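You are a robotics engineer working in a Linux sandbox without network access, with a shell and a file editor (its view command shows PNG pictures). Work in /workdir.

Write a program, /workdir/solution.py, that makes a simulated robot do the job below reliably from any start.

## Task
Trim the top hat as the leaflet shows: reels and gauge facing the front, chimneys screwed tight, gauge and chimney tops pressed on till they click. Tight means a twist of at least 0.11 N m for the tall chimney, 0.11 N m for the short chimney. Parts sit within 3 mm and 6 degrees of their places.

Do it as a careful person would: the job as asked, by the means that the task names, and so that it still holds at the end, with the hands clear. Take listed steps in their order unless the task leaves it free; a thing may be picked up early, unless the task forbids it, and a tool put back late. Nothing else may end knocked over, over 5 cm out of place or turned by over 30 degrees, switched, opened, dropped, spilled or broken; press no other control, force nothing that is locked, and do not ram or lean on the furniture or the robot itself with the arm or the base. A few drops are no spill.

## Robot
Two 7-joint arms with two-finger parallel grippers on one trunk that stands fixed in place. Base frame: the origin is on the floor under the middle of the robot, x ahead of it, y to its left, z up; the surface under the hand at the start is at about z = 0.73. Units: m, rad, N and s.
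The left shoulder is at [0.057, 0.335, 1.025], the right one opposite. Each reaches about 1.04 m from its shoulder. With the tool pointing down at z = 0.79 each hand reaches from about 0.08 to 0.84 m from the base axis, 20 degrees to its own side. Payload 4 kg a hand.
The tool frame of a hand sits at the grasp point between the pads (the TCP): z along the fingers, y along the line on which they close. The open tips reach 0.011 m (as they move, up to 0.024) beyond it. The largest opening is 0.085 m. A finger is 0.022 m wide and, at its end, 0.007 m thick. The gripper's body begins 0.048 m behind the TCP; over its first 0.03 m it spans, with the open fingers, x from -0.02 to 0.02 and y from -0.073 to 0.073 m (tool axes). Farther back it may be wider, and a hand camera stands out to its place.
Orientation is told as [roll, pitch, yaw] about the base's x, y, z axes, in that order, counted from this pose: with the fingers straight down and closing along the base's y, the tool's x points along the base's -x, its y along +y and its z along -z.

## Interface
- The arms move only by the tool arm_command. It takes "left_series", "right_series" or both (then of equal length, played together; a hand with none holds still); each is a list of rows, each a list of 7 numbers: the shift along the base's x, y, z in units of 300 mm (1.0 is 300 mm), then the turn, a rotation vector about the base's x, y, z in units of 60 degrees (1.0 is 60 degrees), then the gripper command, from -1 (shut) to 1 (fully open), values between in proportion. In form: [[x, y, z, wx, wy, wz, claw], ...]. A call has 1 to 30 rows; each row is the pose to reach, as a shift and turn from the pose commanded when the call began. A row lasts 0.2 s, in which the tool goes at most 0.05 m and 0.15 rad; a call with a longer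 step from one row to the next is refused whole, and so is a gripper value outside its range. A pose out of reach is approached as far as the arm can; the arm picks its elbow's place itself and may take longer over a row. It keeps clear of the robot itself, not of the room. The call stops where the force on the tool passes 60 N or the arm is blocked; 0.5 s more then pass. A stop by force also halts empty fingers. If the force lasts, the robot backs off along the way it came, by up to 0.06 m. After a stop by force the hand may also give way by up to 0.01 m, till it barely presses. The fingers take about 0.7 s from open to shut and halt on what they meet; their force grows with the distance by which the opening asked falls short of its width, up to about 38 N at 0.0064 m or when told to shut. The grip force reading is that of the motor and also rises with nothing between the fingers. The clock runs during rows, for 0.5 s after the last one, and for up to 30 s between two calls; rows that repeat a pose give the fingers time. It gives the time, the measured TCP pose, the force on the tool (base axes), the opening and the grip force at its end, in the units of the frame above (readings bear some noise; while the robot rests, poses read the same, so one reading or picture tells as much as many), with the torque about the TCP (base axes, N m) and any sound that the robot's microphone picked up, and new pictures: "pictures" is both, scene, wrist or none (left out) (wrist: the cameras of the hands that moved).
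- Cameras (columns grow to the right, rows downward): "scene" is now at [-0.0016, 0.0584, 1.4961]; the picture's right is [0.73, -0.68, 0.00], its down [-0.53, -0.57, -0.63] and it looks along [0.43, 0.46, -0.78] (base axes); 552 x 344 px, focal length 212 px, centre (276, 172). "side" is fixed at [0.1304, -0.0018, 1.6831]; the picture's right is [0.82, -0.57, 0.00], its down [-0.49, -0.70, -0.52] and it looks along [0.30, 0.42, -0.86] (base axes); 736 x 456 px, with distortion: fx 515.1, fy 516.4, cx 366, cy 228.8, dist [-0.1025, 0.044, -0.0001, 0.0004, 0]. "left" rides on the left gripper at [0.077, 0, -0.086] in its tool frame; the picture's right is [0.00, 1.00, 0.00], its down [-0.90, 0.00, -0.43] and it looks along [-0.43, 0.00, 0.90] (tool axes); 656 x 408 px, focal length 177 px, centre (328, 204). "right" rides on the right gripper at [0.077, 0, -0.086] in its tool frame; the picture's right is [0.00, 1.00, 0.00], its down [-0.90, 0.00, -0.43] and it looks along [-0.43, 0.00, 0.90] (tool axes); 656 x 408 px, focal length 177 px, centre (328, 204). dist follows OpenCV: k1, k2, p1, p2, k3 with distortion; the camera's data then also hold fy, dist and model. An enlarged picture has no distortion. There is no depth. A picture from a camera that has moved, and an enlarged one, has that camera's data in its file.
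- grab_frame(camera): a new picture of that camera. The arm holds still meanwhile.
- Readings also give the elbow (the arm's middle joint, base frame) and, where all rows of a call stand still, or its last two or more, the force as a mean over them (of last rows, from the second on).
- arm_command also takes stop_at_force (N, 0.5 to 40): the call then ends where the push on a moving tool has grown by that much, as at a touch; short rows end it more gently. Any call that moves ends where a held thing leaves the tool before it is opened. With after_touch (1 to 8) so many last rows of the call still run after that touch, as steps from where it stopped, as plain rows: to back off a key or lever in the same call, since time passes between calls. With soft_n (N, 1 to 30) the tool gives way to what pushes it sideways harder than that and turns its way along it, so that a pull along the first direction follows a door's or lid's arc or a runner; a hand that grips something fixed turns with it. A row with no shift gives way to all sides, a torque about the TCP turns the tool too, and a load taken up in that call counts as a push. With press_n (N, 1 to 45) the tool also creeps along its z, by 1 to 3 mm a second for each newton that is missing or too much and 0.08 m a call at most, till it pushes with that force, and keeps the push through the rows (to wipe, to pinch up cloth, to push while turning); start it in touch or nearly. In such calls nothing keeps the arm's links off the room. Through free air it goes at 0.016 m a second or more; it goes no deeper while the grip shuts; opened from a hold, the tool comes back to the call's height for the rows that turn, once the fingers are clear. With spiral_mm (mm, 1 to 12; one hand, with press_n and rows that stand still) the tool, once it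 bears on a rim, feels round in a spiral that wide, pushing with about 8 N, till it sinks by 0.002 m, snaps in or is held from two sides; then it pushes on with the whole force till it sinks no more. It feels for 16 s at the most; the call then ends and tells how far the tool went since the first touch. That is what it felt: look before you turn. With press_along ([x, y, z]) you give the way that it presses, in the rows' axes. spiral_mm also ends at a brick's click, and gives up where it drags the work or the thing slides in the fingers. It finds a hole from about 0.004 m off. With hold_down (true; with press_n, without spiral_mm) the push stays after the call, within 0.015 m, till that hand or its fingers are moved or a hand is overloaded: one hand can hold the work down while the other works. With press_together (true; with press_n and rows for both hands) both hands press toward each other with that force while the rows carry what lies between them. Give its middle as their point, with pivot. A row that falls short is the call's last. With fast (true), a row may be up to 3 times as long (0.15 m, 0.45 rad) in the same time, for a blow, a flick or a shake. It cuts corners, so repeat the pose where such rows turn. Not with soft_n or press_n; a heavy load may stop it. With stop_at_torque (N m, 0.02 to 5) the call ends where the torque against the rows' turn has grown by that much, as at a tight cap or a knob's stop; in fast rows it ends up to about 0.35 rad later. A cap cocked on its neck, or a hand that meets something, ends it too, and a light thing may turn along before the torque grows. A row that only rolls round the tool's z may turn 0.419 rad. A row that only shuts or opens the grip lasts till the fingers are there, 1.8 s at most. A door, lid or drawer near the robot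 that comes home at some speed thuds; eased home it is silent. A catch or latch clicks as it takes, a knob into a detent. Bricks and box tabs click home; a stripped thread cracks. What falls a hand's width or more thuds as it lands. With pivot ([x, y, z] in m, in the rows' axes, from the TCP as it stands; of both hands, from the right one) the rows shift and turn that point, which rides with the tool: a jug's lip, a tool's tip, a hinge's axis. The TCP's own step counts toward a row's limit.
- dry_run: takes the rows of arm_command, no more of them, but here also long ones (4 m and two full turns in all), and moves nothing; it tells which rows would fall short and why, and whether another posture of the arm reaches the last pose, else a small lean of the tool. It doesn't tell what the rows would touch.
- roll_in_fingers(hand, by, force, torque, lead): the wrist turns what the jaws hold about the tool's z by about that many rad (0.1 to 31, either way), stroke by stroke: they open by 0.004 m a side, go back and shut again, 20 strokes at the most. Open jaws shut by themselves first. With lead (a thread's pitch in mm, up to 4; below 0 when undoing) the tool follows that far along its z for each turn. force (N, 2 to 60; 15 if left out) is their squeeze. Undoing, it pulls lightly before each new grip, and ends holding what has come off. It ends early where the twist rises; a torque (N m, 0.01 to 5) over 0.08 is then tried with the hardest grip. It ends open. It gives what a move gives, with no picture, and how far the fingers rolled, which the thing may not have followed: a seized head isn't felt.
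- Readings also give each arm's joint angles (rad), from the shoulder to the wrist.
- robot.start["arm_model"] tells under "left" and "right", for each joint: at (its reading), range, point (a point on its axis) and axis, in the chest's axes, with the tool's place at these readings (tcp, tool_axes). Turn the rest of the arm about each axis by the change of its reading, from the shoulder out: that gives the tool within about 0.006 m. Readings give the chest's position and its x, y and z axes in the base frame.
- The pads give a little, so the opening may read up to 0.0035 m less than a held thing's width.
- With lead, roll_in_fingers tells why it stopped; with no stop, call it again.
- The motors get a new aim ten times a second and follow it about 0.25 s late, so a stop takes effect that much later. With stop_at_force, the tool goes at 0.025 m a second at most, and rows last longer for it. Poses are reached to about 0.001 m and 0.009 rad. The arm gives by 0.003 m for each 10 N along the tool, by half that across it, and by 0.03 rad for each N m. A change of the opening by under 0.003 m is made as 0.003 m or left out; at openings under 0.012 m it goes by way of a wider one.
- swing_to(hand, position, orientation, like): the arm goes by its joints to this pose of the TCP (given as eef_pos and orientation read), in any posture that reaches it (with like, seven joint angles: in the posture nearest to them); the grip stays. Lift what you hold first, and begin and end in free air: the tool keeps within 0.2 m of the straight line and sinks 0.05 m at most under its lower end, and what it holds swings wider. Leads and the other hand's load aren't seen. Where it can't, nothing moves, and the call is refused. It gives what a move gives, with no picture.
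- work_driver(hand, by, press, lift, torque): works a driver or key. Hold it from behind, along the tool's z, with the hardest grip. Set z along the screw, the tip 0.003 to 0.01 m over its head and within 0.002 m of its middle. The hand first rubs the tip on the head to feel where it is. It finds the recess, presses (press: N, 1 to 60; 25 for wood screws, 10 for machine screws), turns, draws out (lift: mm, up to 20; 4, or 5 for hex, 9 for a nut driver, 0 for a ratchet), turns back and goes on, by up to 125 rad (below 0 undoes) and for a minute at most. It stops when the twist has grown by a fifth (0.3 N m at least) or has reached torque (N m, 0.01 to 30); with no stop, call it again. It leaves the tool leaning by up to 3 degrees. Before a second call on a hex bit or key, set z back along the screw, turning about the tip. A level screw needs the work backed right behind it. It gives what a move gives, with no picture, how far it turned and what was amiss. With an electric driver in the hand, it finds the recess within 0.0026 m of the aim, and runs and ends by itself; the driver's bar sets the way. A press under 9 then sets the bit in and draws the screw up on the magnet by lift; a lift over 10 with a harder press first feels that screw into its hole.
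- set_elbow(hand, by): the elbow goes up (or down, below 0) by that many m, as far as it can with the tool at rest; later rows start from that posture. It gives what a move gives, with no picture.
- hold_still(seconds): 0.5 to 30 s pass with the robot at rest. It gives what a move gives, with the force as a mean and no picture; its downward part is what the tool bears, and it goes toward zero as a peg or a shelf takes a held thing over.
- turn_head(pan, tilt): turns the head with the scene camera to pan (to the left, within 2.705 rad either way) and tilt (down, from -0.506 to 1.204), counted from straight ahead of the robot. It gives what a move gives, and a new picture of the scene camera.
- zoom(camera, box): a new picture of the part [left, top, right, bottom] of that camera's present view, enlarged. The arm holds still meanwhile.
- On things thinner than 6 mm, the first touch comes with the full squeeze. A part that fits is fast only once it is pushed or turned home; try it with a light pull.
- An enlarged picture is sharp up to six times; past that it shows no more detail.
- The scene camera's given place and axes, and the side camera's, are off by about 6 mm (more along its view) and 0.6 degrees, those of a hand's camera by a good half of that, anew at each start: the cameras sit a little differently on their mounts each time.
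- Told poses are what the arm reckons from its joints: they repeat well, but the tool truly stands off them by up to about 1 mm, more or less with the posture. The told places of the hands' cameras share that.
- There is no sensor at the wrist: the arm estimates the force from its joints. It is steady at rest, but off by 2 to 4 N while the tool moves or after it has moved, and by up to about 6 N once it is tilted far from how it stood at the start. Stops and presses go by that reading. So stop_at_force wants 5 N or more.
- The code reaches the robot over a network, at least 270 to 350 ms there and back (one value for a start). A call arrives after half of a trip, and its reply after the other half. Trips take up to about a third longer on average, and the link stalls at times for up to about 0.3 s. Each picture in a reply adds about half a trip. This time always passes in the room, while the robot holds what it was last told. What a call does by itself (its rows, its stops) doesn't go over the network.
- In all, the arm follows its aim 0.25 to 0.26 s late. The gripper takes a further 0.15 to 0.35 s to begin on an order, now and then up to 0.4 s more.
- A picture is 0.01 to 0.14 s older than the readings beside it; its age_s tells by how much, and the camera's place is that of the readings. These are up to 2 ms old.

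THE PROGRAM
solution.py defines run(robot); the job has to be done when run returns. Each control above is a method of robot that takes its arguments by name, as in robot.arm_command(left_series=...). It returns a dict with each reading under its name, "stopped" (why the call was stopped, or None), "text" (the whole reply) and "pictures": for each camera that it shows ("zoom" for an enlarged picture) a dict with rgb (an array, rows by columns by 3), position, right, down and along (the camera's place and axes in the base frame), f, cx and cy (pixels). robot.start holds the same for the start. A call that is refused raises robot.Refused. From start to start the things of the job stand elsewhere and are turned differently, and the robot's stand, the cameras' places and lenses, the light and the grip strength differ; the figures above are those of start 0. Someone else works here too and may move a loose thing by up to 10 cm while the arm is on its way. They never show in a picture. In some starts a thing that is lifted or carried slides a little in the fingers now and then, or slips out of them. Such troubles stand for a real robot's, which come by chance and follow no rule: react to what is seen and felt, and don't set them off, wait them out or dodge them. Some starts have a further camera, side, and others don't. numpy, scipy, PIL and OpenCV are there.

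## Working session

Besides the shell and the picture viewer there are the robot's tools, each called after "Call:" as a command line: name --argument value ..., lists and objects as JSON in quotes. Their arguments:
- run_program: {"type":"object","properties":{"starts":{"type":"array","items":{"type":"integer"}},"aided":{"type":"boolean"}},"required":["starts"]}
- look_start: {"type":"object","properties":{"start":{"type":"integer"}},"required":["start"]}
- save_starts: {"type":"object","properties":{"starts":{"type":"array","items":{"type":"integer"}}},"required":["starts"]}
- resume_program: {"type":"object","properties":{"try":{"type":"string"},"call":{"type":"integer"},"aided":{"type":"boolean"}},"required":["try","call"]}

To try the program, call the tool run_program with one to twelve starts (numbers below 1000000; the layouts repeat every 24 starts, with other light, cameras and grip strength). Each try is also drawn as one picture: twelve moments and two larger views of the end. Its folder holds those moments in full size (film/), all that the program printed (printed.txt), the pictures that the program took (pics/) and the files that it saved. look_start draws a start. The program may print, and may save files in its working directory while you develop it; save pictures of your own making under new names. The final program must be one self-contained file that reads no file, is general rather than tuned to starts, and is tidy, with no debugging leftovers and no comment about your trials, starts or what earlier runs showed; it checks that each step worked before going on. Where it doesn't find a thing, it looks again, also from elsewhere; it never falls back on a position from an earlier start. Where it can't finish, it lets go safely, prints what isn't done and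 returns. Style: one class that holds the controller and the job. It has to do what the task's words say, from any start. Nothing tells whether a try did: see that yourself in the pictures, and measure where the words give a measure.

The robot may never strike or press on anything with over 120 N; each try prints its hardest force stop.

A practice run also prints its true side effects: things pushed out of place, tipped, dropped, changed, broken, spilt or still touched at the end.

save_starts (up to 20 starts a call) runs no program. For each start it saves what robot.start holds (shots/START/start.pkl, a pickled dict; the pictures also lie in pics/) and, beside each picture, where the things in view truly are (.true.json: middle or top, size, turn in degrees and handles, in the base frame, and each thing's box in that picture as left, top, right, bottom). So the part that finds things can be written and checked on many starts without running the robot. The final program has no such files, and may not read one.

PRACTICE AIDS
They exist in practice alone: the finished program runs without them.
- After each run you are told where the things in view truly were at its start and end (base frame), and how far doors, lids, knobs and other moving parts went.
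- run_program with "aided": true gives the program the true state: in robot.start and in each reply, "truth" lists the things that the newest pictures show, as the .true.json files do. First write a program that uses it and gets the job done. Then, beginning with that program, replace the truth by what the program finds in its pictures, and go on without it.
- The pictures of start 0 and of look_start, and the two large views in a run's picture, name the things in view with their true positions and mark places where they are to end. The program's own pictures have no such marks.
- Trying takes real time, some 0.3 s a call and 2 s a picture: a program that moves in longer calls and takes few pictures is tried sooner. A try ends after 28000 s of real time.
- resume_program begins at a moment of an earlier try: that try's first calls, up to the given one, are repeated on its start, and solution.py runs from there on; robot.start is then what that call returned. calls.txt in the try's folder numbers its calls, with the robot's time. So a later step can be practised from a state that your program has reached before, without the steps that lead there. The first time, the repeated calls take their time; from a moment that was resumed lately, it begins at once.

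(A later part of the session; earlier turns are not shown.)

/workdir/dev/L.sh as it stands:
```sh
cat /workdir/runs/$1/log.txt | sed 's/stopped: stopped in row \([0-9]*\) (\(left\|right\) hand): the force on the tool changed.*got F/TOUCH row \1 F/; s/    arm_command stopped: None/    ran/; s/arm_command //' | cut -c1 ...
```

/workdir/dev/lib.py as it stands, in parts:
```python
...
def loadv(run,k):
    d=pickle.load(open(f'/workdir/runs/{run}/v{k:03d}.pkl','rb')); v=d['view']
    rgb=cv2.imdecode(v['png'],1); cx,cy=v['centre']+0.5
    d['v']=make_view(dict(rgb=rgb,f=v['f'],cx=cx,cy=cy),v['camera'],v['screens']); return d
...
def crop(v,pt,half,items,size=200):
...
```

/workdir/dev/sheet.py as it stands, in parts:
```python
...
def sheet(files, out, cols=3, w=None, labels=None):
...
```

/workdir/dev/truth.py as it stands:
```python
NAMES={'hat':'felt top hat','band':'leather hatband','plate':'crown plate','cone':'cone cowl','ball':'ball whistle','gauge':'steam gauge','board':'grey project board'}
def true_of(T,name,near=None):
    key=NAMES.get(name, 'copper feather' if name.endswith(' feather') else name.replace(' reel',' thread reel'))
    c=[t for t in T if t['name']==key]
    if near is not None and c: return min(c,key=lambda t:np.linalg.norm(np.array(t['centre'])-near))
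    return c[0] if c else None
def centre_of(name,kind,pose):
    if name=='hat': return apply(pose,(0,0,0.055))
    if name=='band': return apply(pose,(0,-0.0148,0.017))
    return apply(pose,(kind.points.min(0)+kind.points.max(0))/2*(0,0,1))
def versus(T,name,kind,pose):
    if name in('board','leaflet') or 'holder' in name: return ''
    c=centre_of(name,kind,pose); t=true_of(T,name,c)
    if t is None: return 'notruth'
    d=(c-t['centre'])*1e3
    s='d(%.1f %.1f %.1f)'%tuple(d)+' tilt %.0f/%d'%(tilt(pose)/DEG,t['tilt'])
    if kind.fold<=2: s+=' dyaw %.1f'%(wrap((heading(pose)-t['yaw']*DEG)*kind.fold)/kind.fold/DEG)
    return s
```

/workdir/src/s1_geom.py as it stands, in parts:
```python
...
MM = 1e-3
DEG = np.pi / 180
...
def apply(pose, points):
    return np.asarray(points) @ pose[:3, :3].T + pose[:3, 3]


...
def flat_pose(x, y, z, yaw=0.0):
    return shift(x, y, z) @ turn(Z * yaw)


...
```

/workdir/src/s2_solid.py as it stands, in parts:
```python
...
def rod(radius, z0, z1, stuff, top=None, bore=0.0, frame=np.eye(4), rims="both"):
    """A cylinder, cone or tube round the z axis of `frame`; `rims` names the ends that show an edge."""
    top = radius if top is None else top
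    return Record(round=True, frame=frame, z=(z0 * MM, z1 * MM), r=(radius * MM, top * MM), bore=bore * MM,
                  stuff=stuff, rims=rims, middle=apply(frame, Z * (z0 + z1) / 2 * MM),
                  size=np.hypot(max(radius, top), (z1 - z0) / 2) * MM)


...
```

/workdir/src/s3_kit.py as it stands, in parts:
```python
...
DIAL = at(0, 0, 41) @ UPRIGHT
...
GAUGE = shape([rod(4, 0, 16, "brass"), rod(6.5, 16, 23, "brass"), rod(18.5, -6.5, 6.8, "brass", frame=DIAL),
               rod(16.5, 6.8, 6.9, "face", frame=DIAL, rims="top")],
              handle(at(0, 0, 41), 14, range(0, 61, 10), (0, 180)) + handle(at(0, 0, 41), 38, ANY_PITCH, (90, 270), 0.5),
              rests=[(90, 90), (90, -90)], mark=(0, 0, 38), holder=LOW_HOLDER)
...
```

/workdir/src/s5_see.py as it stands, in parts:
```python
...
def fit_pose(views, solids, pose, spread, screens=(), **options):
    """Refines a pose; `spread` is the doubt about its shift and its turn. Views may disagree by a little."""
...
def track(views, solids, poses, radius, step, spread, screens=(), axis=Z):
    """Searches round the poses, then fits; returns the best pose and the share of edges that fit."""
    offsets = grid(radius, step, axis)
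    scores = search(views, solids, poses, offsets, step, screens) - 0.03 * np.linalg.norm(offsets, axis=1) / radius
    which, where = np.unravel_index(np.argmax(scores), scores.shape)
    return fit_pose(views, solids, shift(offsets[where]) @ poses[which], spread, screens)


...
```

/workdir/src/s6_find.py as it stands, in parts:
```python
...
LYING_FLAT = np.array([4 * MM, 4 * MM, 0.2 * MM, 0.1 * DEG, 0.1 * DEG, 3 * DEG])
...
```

View /workdir/dev/a.png

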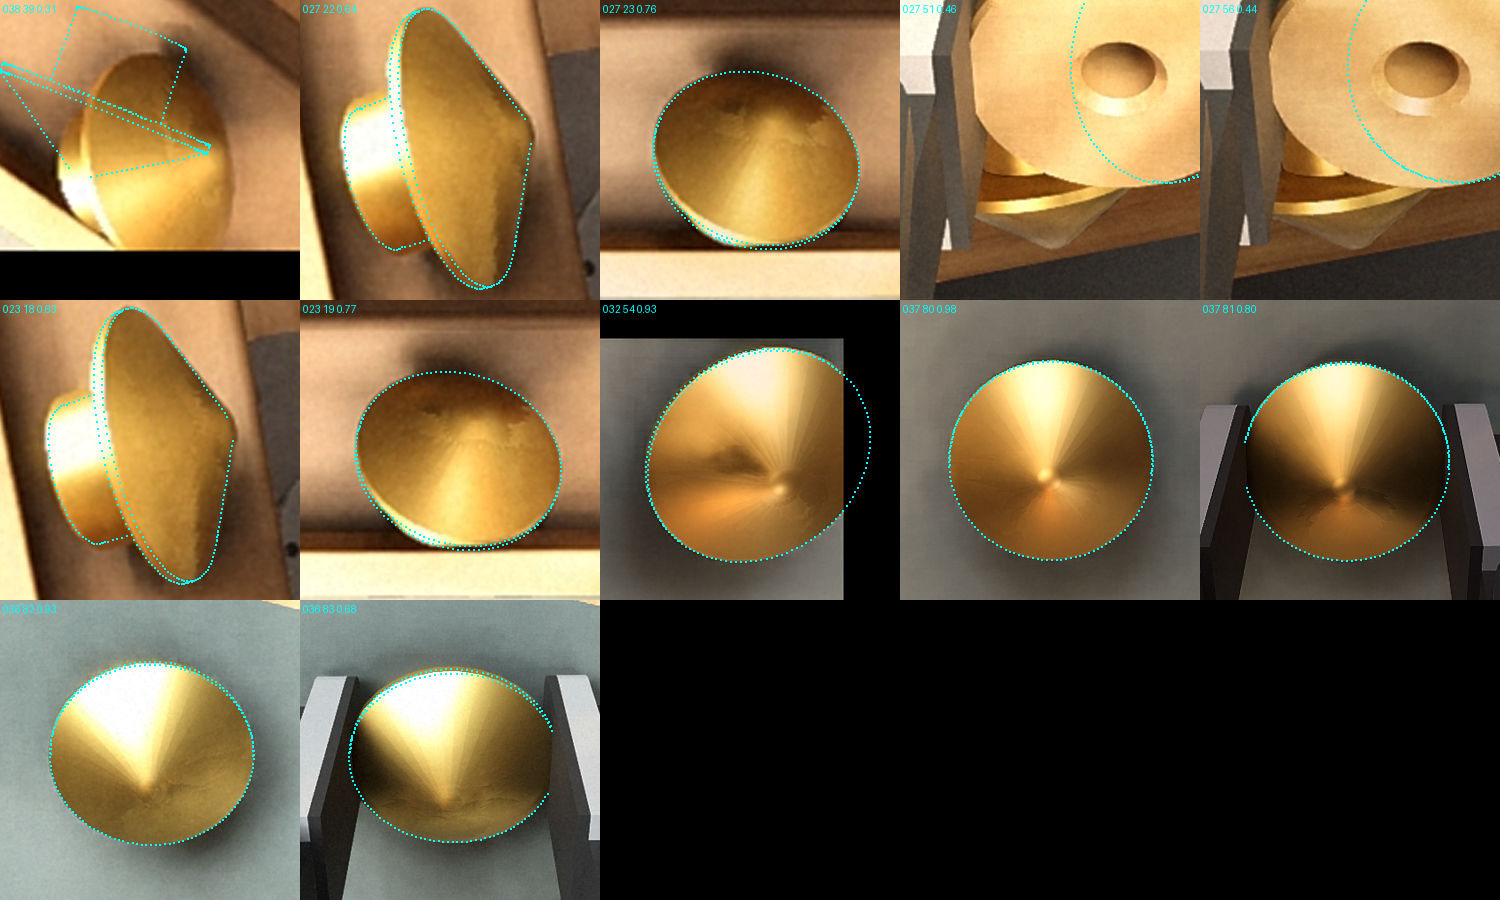

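```bash
cd /workdir; sh dev/L.sh 036_start1 200 | sed -n '/BRING gauge/,$p' | head -50; echo; sh dev/L.sh 037_start2 200 | sed -n '/BRING gauge/,$p' | head -40
```

```text
[421|903] BRING gauge
[421|903] PLAN gauge left lean 0/0 w 14.0  0.3s
[424|910]   locate v94 gauge True 0.68 0.68 moved [-0.7 -1.1  0. ] 0.2 err d(-0.7 0.6 -0.2) tilt 0/0 dyaw 0.4
[427|915]   grip 14.1
[428|915]   ref v95  true-est tool [ 0.6  0.  -0.2] tilt 0/0
[431|921]   inhand v96  true-est tool [-0.2  0.2 -0.2] tilt 0/0
[432|921]   locate v97 plate True 0.59 0.59 0.84 moved [0.2 1.5 0. ] 0.4 err d(0.1 0.5 0.0) tilt 0/0 dyaw -0.3
[434|928]   put: above goal [ 0.2 -0.7 -1.4]
[437|931]   locate v98 plate True 0.59 0.59 0.78 moved [0.1 0.  0. ] 0.0 err d(0.2 0.5 0.0) tilt 0/0 dyaw -0.3
[437|931] TROUBLE the gauge doesn't sit right
[437|931]   check v98 gauge False 0.54 d(-3.6 4.5 0.3) tilt 0/0 dyaw -0.9 TRUE in hat [ 1.00e-01 -2.66e+01  1.25e+02] foot 95 yaw 0 tilt 0
[437|931] BRING gauge
[437|931] PLAN gauge left lean 10/10 w 14.0  0.1s
[440|939]   locate v99 gauge True 0.45 0.37 moved [-0.6 -2.6  0. ] 1.1 err d(-4.4 1.9 0.3) tilt 0/0 dyaw 0.1
[443|945]   grip 14.1
[444|945]   ref v100  true-est tool [ 0.4 -0.2 -0.6] tilt 1/0
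[447|949]   inhand v101  true-est tool [ 0.5  0.1 -0.4] tilt 1/0
[448|949]   locate v102 plate True 0.62 0.62 0.81 moved [-2.7  0.1  0. ] 0.6 err d(0.5 -0.3 0.0) tilt 0/0 dyaw 0.3
[450|955]   put: above goal [-0.1 -0.6 -0.7]
[453|958]   locate v103 plate True 0.61 0.61 0.88 moved [-0.  -0.6  0. ] 0.2 err d(0.4 0.1 0.0) tilt 0/0 dyaw 0.5
[453|958] TROUBLE the gauge doesn't sit right
[453|958]   check v103 gauge False 0.56 d(-3.8 1.1 0.3) tilt 0/0 dyaw 0.1 TRUE in hat [ -0.5 -27.9 125. ] foot 95 yaw 1 tilt 0
[453|958] BRING gauge
[453|958] PLAN gauge left lean 10/10 w 14.0  0.2s
[455|960]   locate v104 gauge True 0.46 0.49 moved [ -4.2 -10.5  -0. ] 0.5 err d(-8.1 -9.4 0.3) tilt 0/0 dyaw 0.6
[455|960] BRING gauge
[455|960] PLAN gauge left lean 0/0 w 38.0  0.2s
[457|965]   locate v105 gauge True 0.12 0.54 moved [7.6 9.6 0. ] 0.2 err d(-0.4 0.2 0.3) tilt 0/0 dyaw 0.8
[457|965] BRING gauge
[457|965] PLAN gauge left lean 10/10 w 14.0  0.1s
[459|969]   locate v106 gauge True 0.52 0.43 moved [ 1.1 -0.4  0. ] 0.3 err d(0.7 -0.2 0.3) tilt 0/0 dyaw 0.4
[462|975]   grip 14.1
[463|975]   ref v107  true-est tool [0.3 0.1 0.3] tilt 0/0
[466|979]   inhand v108  true-est tool [-0.4  0.6  0.2] tilt 0/0
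[467|979]   locate v109 plate True 0.64 0.64 0.82 moved [-0.  -0.1  0. ] 0.2 err d(0.4 -0.0 0.0) tilt 0/0 dyaw 0.4
[469|985]   put: above goal [ 0.1  0.5 -0.6]
[472|988]   locate v110 plate True 0.61 0.61 0.89 moved [ 0.4 -0.4  0. ] 0.1 err d(0.8 -0.4 0.0) tilt 0/0 dyaw 0.5
[472|988]   check v110 gauge True 0.51 d(-0.2 -1.0 0.3) tilt 0/0 dyaw 0.7 TRUE in hat [ -0.8 -26.9 125. ] foot 95 yaw 0 tilt 0
[472|988] PRESS gauge
[474|992]   locate v111 gauge True 0.55 0.55 0.31 moved [0.8 0.5 0. ] 1.3 err d(0.6 -0.5 0.3) tilt 0/0 dyaw -0.7
[482|1005] TROUBLE the gauge doesn't click
[482|1005]   pressed lean 0 False
[482|1005] PRESS gauge
[484|1006]   locate v112 gauge True 0.55 0.55 0.48 moved [ 1.8 -0.4  0. ] 0.1 err d(-0.6 0.1 0.3) tilt 0/0 dyaw -0.5
[492|1020] TROUBLE the gauge doesn't click
[492|1020]   pressed lean 0 False
[492|1020] PRESS gauge
[494|1022]   locate v113 gauge True 0.53 0.53 0.48 moved [0.8 0.1 0. ] 0.2 err d(-0.8 0.2 0.3) tilt 0/0 dyaw 0.2
[502|1033] TROUBLE the gauge doesn't click
[502|1033]   pressed lean 0 False

[373|812] BRING gauge
[373|812] PLAN gauge left lean 15/15 w 38.0  0.0s
[375|815]   locate v92 gauge True 0.43 0.48 moved [-0.7  3.7  0. ] 1.9 err d(-1.2 1.2 -0.3) tilt 0/0 dyaw 0.2
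[378|822]   grip 37.4
[379|822]   ref v93  true-est tool [ 1.7 -0.3  0.1] tilt 0/0
[382|827]   inhand v94  true-est tool [1.3 0.4 1.7] tilt 1/0
[383|827]   locate v95 plate True 0.57 0.57 0.76 moved [-0.2  0.   0. ] 1.2 err d(-0.8 0.7 -0.0) tilt 0/0 dyaw 0.6
[385|833]   put: above goal [ 0.4  0.6 -0.1]
[388|836]   locate v96 plate True 0.61 0.61 0.80 moved [1.  0.3 0. ] 0.5 err d(0.1 1.0 -0.0) tilt 0/0 dyaw 0.1
[388|836]   check v96 gauge True 0.42 d(-0.7 1.8 -0.8) tilt 0/0 dyaw 0.6 TRUE in hat [ -1.7 -26.3 126. ] foot 96 yaw 0 tilt 0
[388|836] PRESS gauge
[390|839]   locate v97 gauge True 0.60 0.60 0.54 moved [0.4 0.6 0. ] 0.0 err d(-0.4 2.3 -0.8) tilt 0/0 dyaw 0.6
[398|851] TROUBLE the gauge doesn't click
[398|851]   pressed lean 10 False
[398|851] PRESS gauge
[400|852]   locate v98 gauge True 0.58 0.58 0.54 moved [ 0.5 -1.7  0. ] 0.6 err d(-0.8 1.6 -0.8) tilt 0/0 dyaw 0.2
[408|864] TROUBLE the gauge doesn't click
[408|864]   pressed lean 10 False
[408|864] PRESS gauge
[410|865]   locate v99 gauge True 0.56 0.56 0.53 moved [ 1.6 -0.1  0. ] 0.4 err d(-1.2 2.5 -0.8) tilt 0/0 dyaw 0.6
[418|877] TROUBLE the gauge doesn't click
[418|877]   pressed lean 10 False
[418|877] TROUBLE the gauge doesn't click
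```

```bash
cd /workdir; cat > dev/c34.py <<'E'
exec(open('/workdir/dev/c26.py').read().split("if __name__")[0])
ims=[];lab=[]
for a in '036_start1:94 036_start1:98 036_start1:99 036_start1:103 036_start1:104 036_start1:105 036_start1:111 037_start2:92 037_start2:96 037_start2:97 038_start9:34 038_start9:38'.split():
    run,k=a.split(':'); d=loadv(run,int(k)); v=d['v']; t=true_of(d['truth'],'gauge'); p=flat_pose(*t['centre'][:2],t['foot_top_z'][0],t['yaw']*DEG)
    pose,sh=fit_pose([v],GAUGE.solids,p,LYING_FLAT/4,reaches=(2.5,1.5,1.5))
    ims.append(crop(v,apply(p,GAUGE.mark),0.028,[(GAUGE.solids,pose)],380)); lab.append('%s %.2f %s'%(a[:3]+a[10:],sh,np.round((pose-p)[:3,3]*1e3,1)))
sheet(ims,'dev/a.png',4,None,lab)
E
OMP_NUM_THREADS=1 python3 dev/c34.py
```

```text
(no output)
```

View /workdir/dev/a.png

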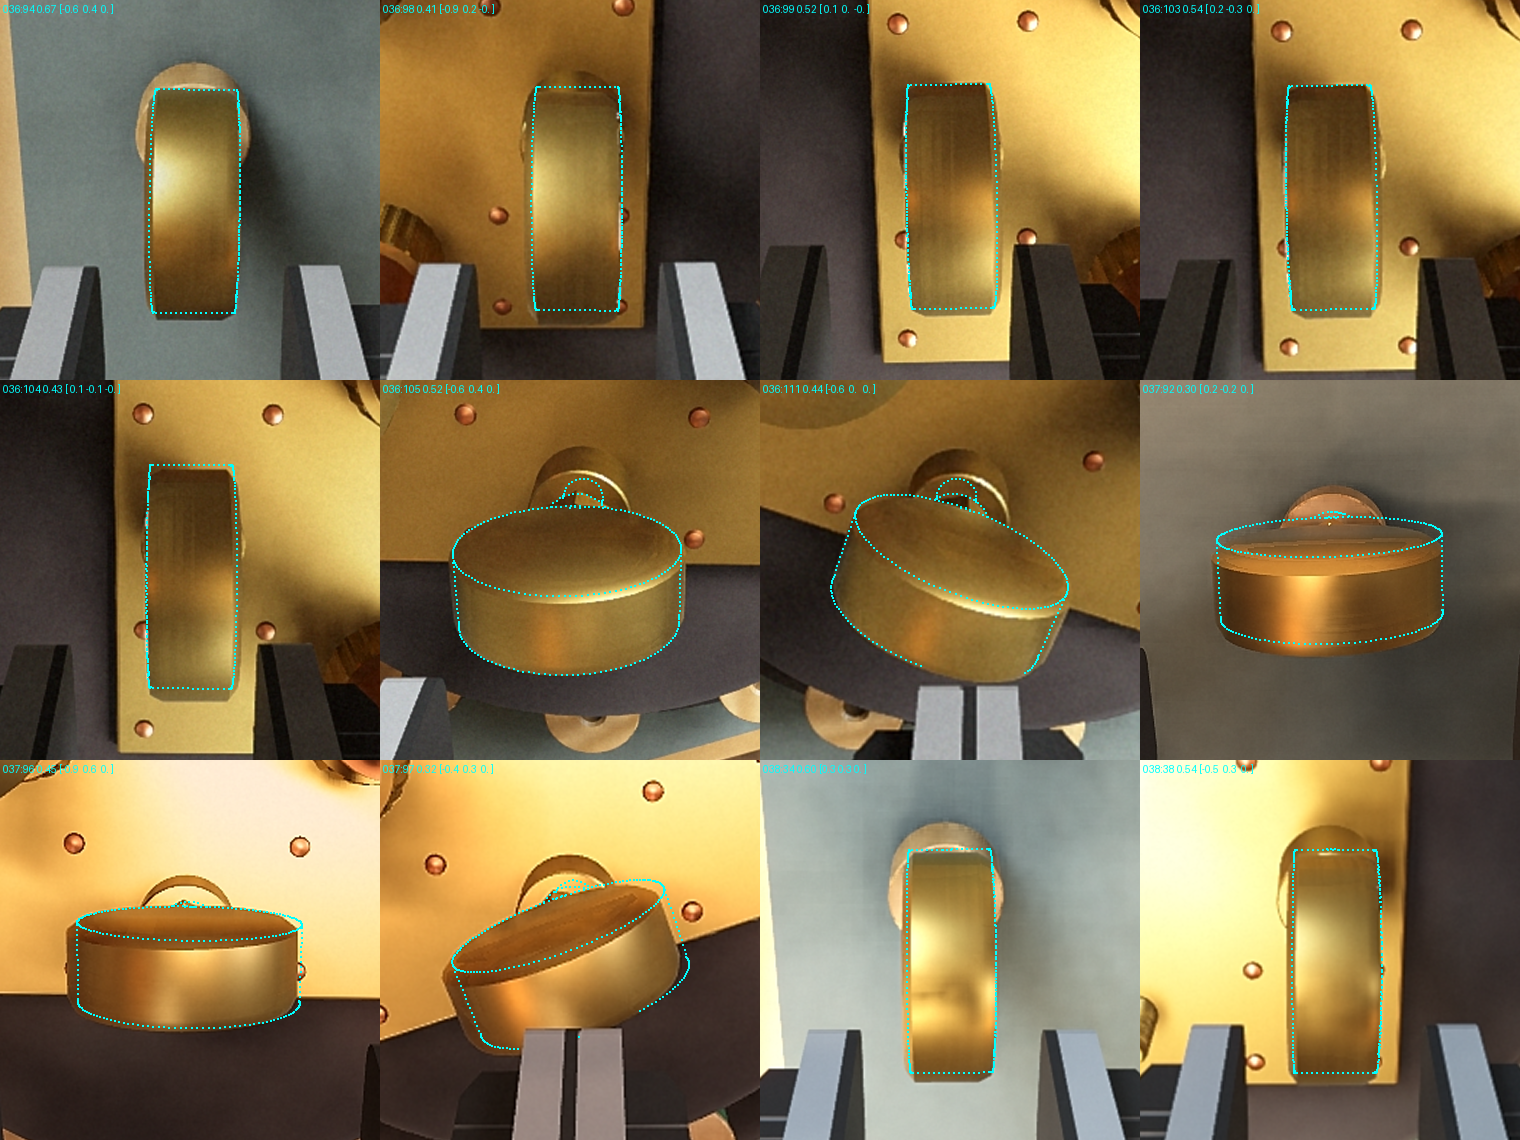

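```bash
cd /workdir; cat > dev/c35.py <<'E'
exec(open('/workdir/dev/c26.py').read().split("if __name__")[0])
D=[]
for a in '036_start1:94 036_start1:98 036_start1:99 036_start1:103 036_start1:104 036_start1:105 036_start1:111 037_start2:92 037_start2:96 037_start2:97 038_start9:34 038_start9:38 038_start9:39 038_start9:7 038_start9:12 038_start6:20 038_start6:21 038_start0:12 038_start0:15'.split():
    run,k=a.split(':'); d=loadv(run,int(k)); t=true_of(d['truth'],'gauge')
    if t: D.append((d['v'],flat_pose(*t['centre'][:2],t['foot_top_z'][0],t['yaw']*DEG)))
base=[rod(4,0,16,'b'),rod(6.5,16,23,'b')]
def test(lab,S):
    R=[track([v],S,[p],0.003,1*MM,LYING_FLAT/2) for v,p in D]
    E=np.array([(q-p)[:2,3]*1e3 for (q,_),(v,p) in zip(R,D)])
    print(lab,'mean %.3f'%np.mean([r[1] for r in R]),'rms %.2f'%np.sqrt(np.mean(E**2)),' '.join('%.0f'%(100*r[1]) for r in R))
test('old',GAUGE.solids)
for R in (18.7,19,19.3):
  for h,c in ((7,0),(6.5,0),(6,0),(7,1),(7,1.3)):
    face=[rod(16.5,h,h+.1,'f',frame=DIAL,rims='top')]
    if not c: test('R%.1f h%.1f'%(R,h),base+[rod(R,-h,h,'b',frame=DIAL)]+face)
    else:
        test('R%.1f h%.1f c%.1f'%(R,h,c),base+[rod(R,-h+c,h-c,'b',frame=DIAL),rod(R-c,-h,h,'b',frame=DIAL,rims='foot')]+face)
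        test('R%.1f h%.1f c%.1f outer'%(R,h,c),base+[rod(R,-h+c,h-c,'b',frame=DIAL,rims='none'),rod(R-c,-h,h,'b',frame=DIAL)])
E
OMP_NUM_THREADS=1 python3 dev/c35.py
```

```text
old mean 0.526 rms 1.19 68 50 52 54 51 52 44 48 49 54 66 61 51 0 60 66 60 62 51
R18.7 h7.0 mean 0.492 rms 1.19 71 42 48 52 48 47 42 45 48 50 67 68 43 0 58 52 53 60 42
R18.7 h6.5 mean 0.536 rms 1.30 70 49 52 54 48 50 39 51 56 56 69 64 52 0 60 67 62 62 54
R18.7 h6.0 mean 0.494 rms 1.41 58 35 42 44 37 48 45 64 57 63 61 49 58 0 58 56 50 57 58
R18.7 h7.0 c1.0 mean 0.497 rms 1.18 59 36 43 43 42 49 45 53 51 59 59 54 57 0 59 62 60 62 51
R18.7 h7.0 c1.0 outer mean 0.538 rms 1.30 76 48 51 54 54 50 42 53 59 54 68 69 50 0 60 65 60 61 49
R18.7 h7.0 c1.3 mean 0.484 rms 1.30 56 34 39 41 38 45 46 51 49 58 57 54 56 0 60 64 60 61 49
R18.7 h7.0 c1.3 outer mean 0.532 rms 1.35 73 48 50 56 52 44 41 52 57 52 69 68 50 0 62 66 61 62 47
R19.0 h7.0 mean 0.482 rms 1.15 70 39 50 55 49 44 41 41 48 54 66 66 44 0 55 49 50 55 41
R19.0 h6.5 mean 0.527 rms 1.23 68 44 54 57 52 48 43 48 57 56 67 63 48 0 59 62 60 61 54
R19.0 h6.0 mean 0.505 rms 1.32 57 37 45 48 40 53 49 62 58 65 60 49 59 0 57 55 51 57 59
R19.0 h7.0 c1.0 mean 0.504 rms 1.19 59 37 45 47 45 54 48 53 56 61 55 54 57 0 58 59 57 61 51
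R19.0 h7.0 c1.0 outer mean 0.541 rms 1.25 77 42 54 61 58 55 47 52 61 56 68 67 51 0 56 59 58 59 49
R19.0 h7.0 c1.3 mean 0.492 rms 1.23 56 34 42 43 40 52 48 49 51 61 55 53 57 0 58 63 61 61 50
R19.0 h7.0 c1.3 outer mean 0.545 rms 1.28 75 45 52 59 56 52 45 53 60 57 69 67 52 0 59 64 61 60 48
R19.3 h7.0 mean 0.456 rms 1.11 69 40 48 53 46 42 39 37 42 51 63 66 40 0 51 45 45 50 39
R19.3 h6.5 mean 0.499 rms 1.18 65 44 52 56 48 47 43 42 55 56 63 63 45 0 55 57 54 58 48
R19.3 h6.0 mean 0.486 rms 1.21 56 34 42 45 37 57 52 53 57 63 58 49 55 0 56 52 46 57 55
R19.3 h7.0 c1.0 mean 0.482 rms 1.12 57 38 42 45 42 55 49 47 53 56 54 55 53 0 57 52 50 61 49
R19.3 h7.0 c1.0 outer mean 0.511 rms 1.17 70 43 52 59 54 55 46 47 59 51 61 67 50 0 52 52 52 57 45
R19.3 h7.0 c1.3 mean 0.473 rms 1.08 55 32 40 43 38 55 50 42 47 58 52 54 55 0 55 58 54 60 49
R19.3 h7.0 c1.3 outer mean 0.532 rms 1.21 72 44 51 61 55 56 48 50 60 55 66 67 50 0 55 59 56 58 48
```

```bash
cd /workdir; grep -h "locate.* False" runs/03*/log.txt runs/02[4-9]*/log.txt 2>/dev/null | cut -c1-120 | head -20; grep -h "card v" runs/03*/log.txt; grep -h "check v" runs/03[2-8]*/log.txt | awk '{print $4,$5,$6,$7}' | sort | uniq | awk '{printf "%s; ", $0}'
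```

```text
[166|362]   locate v63 short chimney False 0.10 0.12 moved [0. 0. 0.] 0.0 err d(-283.7 445.5 0.4) tilt 0/0
[95|225]   locate v40 band False 0.26 moved [0. 0. 0.] 0.0 err d(-0.7 1.0 -0.0) tilt 0/0 dyaw 0.3
[112|254]   locate v45 band False 0.00 moved [0. 0. 0.] 0.0 err d(-0.7 1.0 -0.0) tilt 0/0 dyaw 0.3
[128|279]   locate v50 band False 0.12 moved [0. 0. 0.] 0.0 err d(-0.7 1.0 -0.0) tilt 0/0 dyaw 0.3
[87|220]   locate v37 band False 0.00 moved [0. 0. 0.] 0.0 err d(-1.2 -0.2 0.1) tilt 0/0 dyaw -0.2
[134|289]   locate v50 band False 0.00 moved [0. 0. 0.] 0.0 err d(-0.7 0.3 0.1) tilt 0/0 dyaw 0.4
[150|315]   locate v55 band False 0.00 moved [0. 0. 0.] 0.0 err d(-0.7 0.3 0.1) tilt 0/0 dyaw 0.4
[166|342]   locate v60 band False 0.00 moved [0. 0. 0.] 0.0 err d(-0.7 0.3 0.1) tilt 0/0 dyaw 0.4
[132|284]   locate v49 band False 0.00 moved [0. 0. 0.] 0.0 err d(0.8 -2.5 0.1) tilt 0/0 dyaw -1.9
[383|784]   locate v101 tall chimney False 0.00 moved [0. 0. 0.] 0.0 err d(0.7 1.4 1.6) tilt 0/0
[385|790]   locate v102 ball False 0.27 moved [0. 0. 0.] 0.0 err d(-1.2 0.4 0.2) tilt 0/0
[12|36] card v5 0.92 [  1. 171.] 0.1
[13|39] card v5 0.79 [  6. 192.] 2.3
[13|35] card v5 0.86 [ -6. 179.] -0.1
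[14|40] card v5 0.83 [ -6. 185.] 0.3
[12|36] card v5 0.97 [  1. 185.] -0.6
[13|37] card v5 0.88 [  5. 186.] -1.5
[12|35] card v5 0.97 [ 15. 181.] 2.1
[12|35] card v5 0.98 [-50. 194.] 0.8
ball True 0.48 d(-1.3; ball True 0.65 d(-2.7; band True 0.57 d(-1.2; band True 0.69 d(0.2; band True 0.73 d(-0.0; band True 0.73 d(-0.1; band True 0.75 d(-1.0; blue reel True 0.78; blue reel True 0.84; blue reel True 0.85; cone True 0.50 d(-1.4; cone True 0.56 d(0.2; gauge False 0.54 d(-3.6; gauge False 0.56 d(-3.8; gauge True 0.42 d(-0.7; gauge True 0.51 d(-0.2; gauge True 0.62 d(-0.3; green reel True 0.70; green reel True 0.79; green reel True 0.81; left feather True 0.44; plate True 0.56 d(-1.3; plate True 0.77 d(0.2; plate True 0.84 d(-0.5; plate True 0.90 d(-0.0; purple reel False 0.81; purple reel True 0.77; red reel True 0.74; red reel True 0.76; red reel True 0.79; red reel True 0.84; right feather True 0.56; short chimney False 0.71; short chimney False 0.73; short chimney True 0.63; short chimney True 0.66; short chimney True 0.73; tall chimney True 0.56; tall chimney True 0.64; yellow reel True 0.73; yellow reel True 0.76; yellow reel True 0.79; yellow reel True 0.83; 
```

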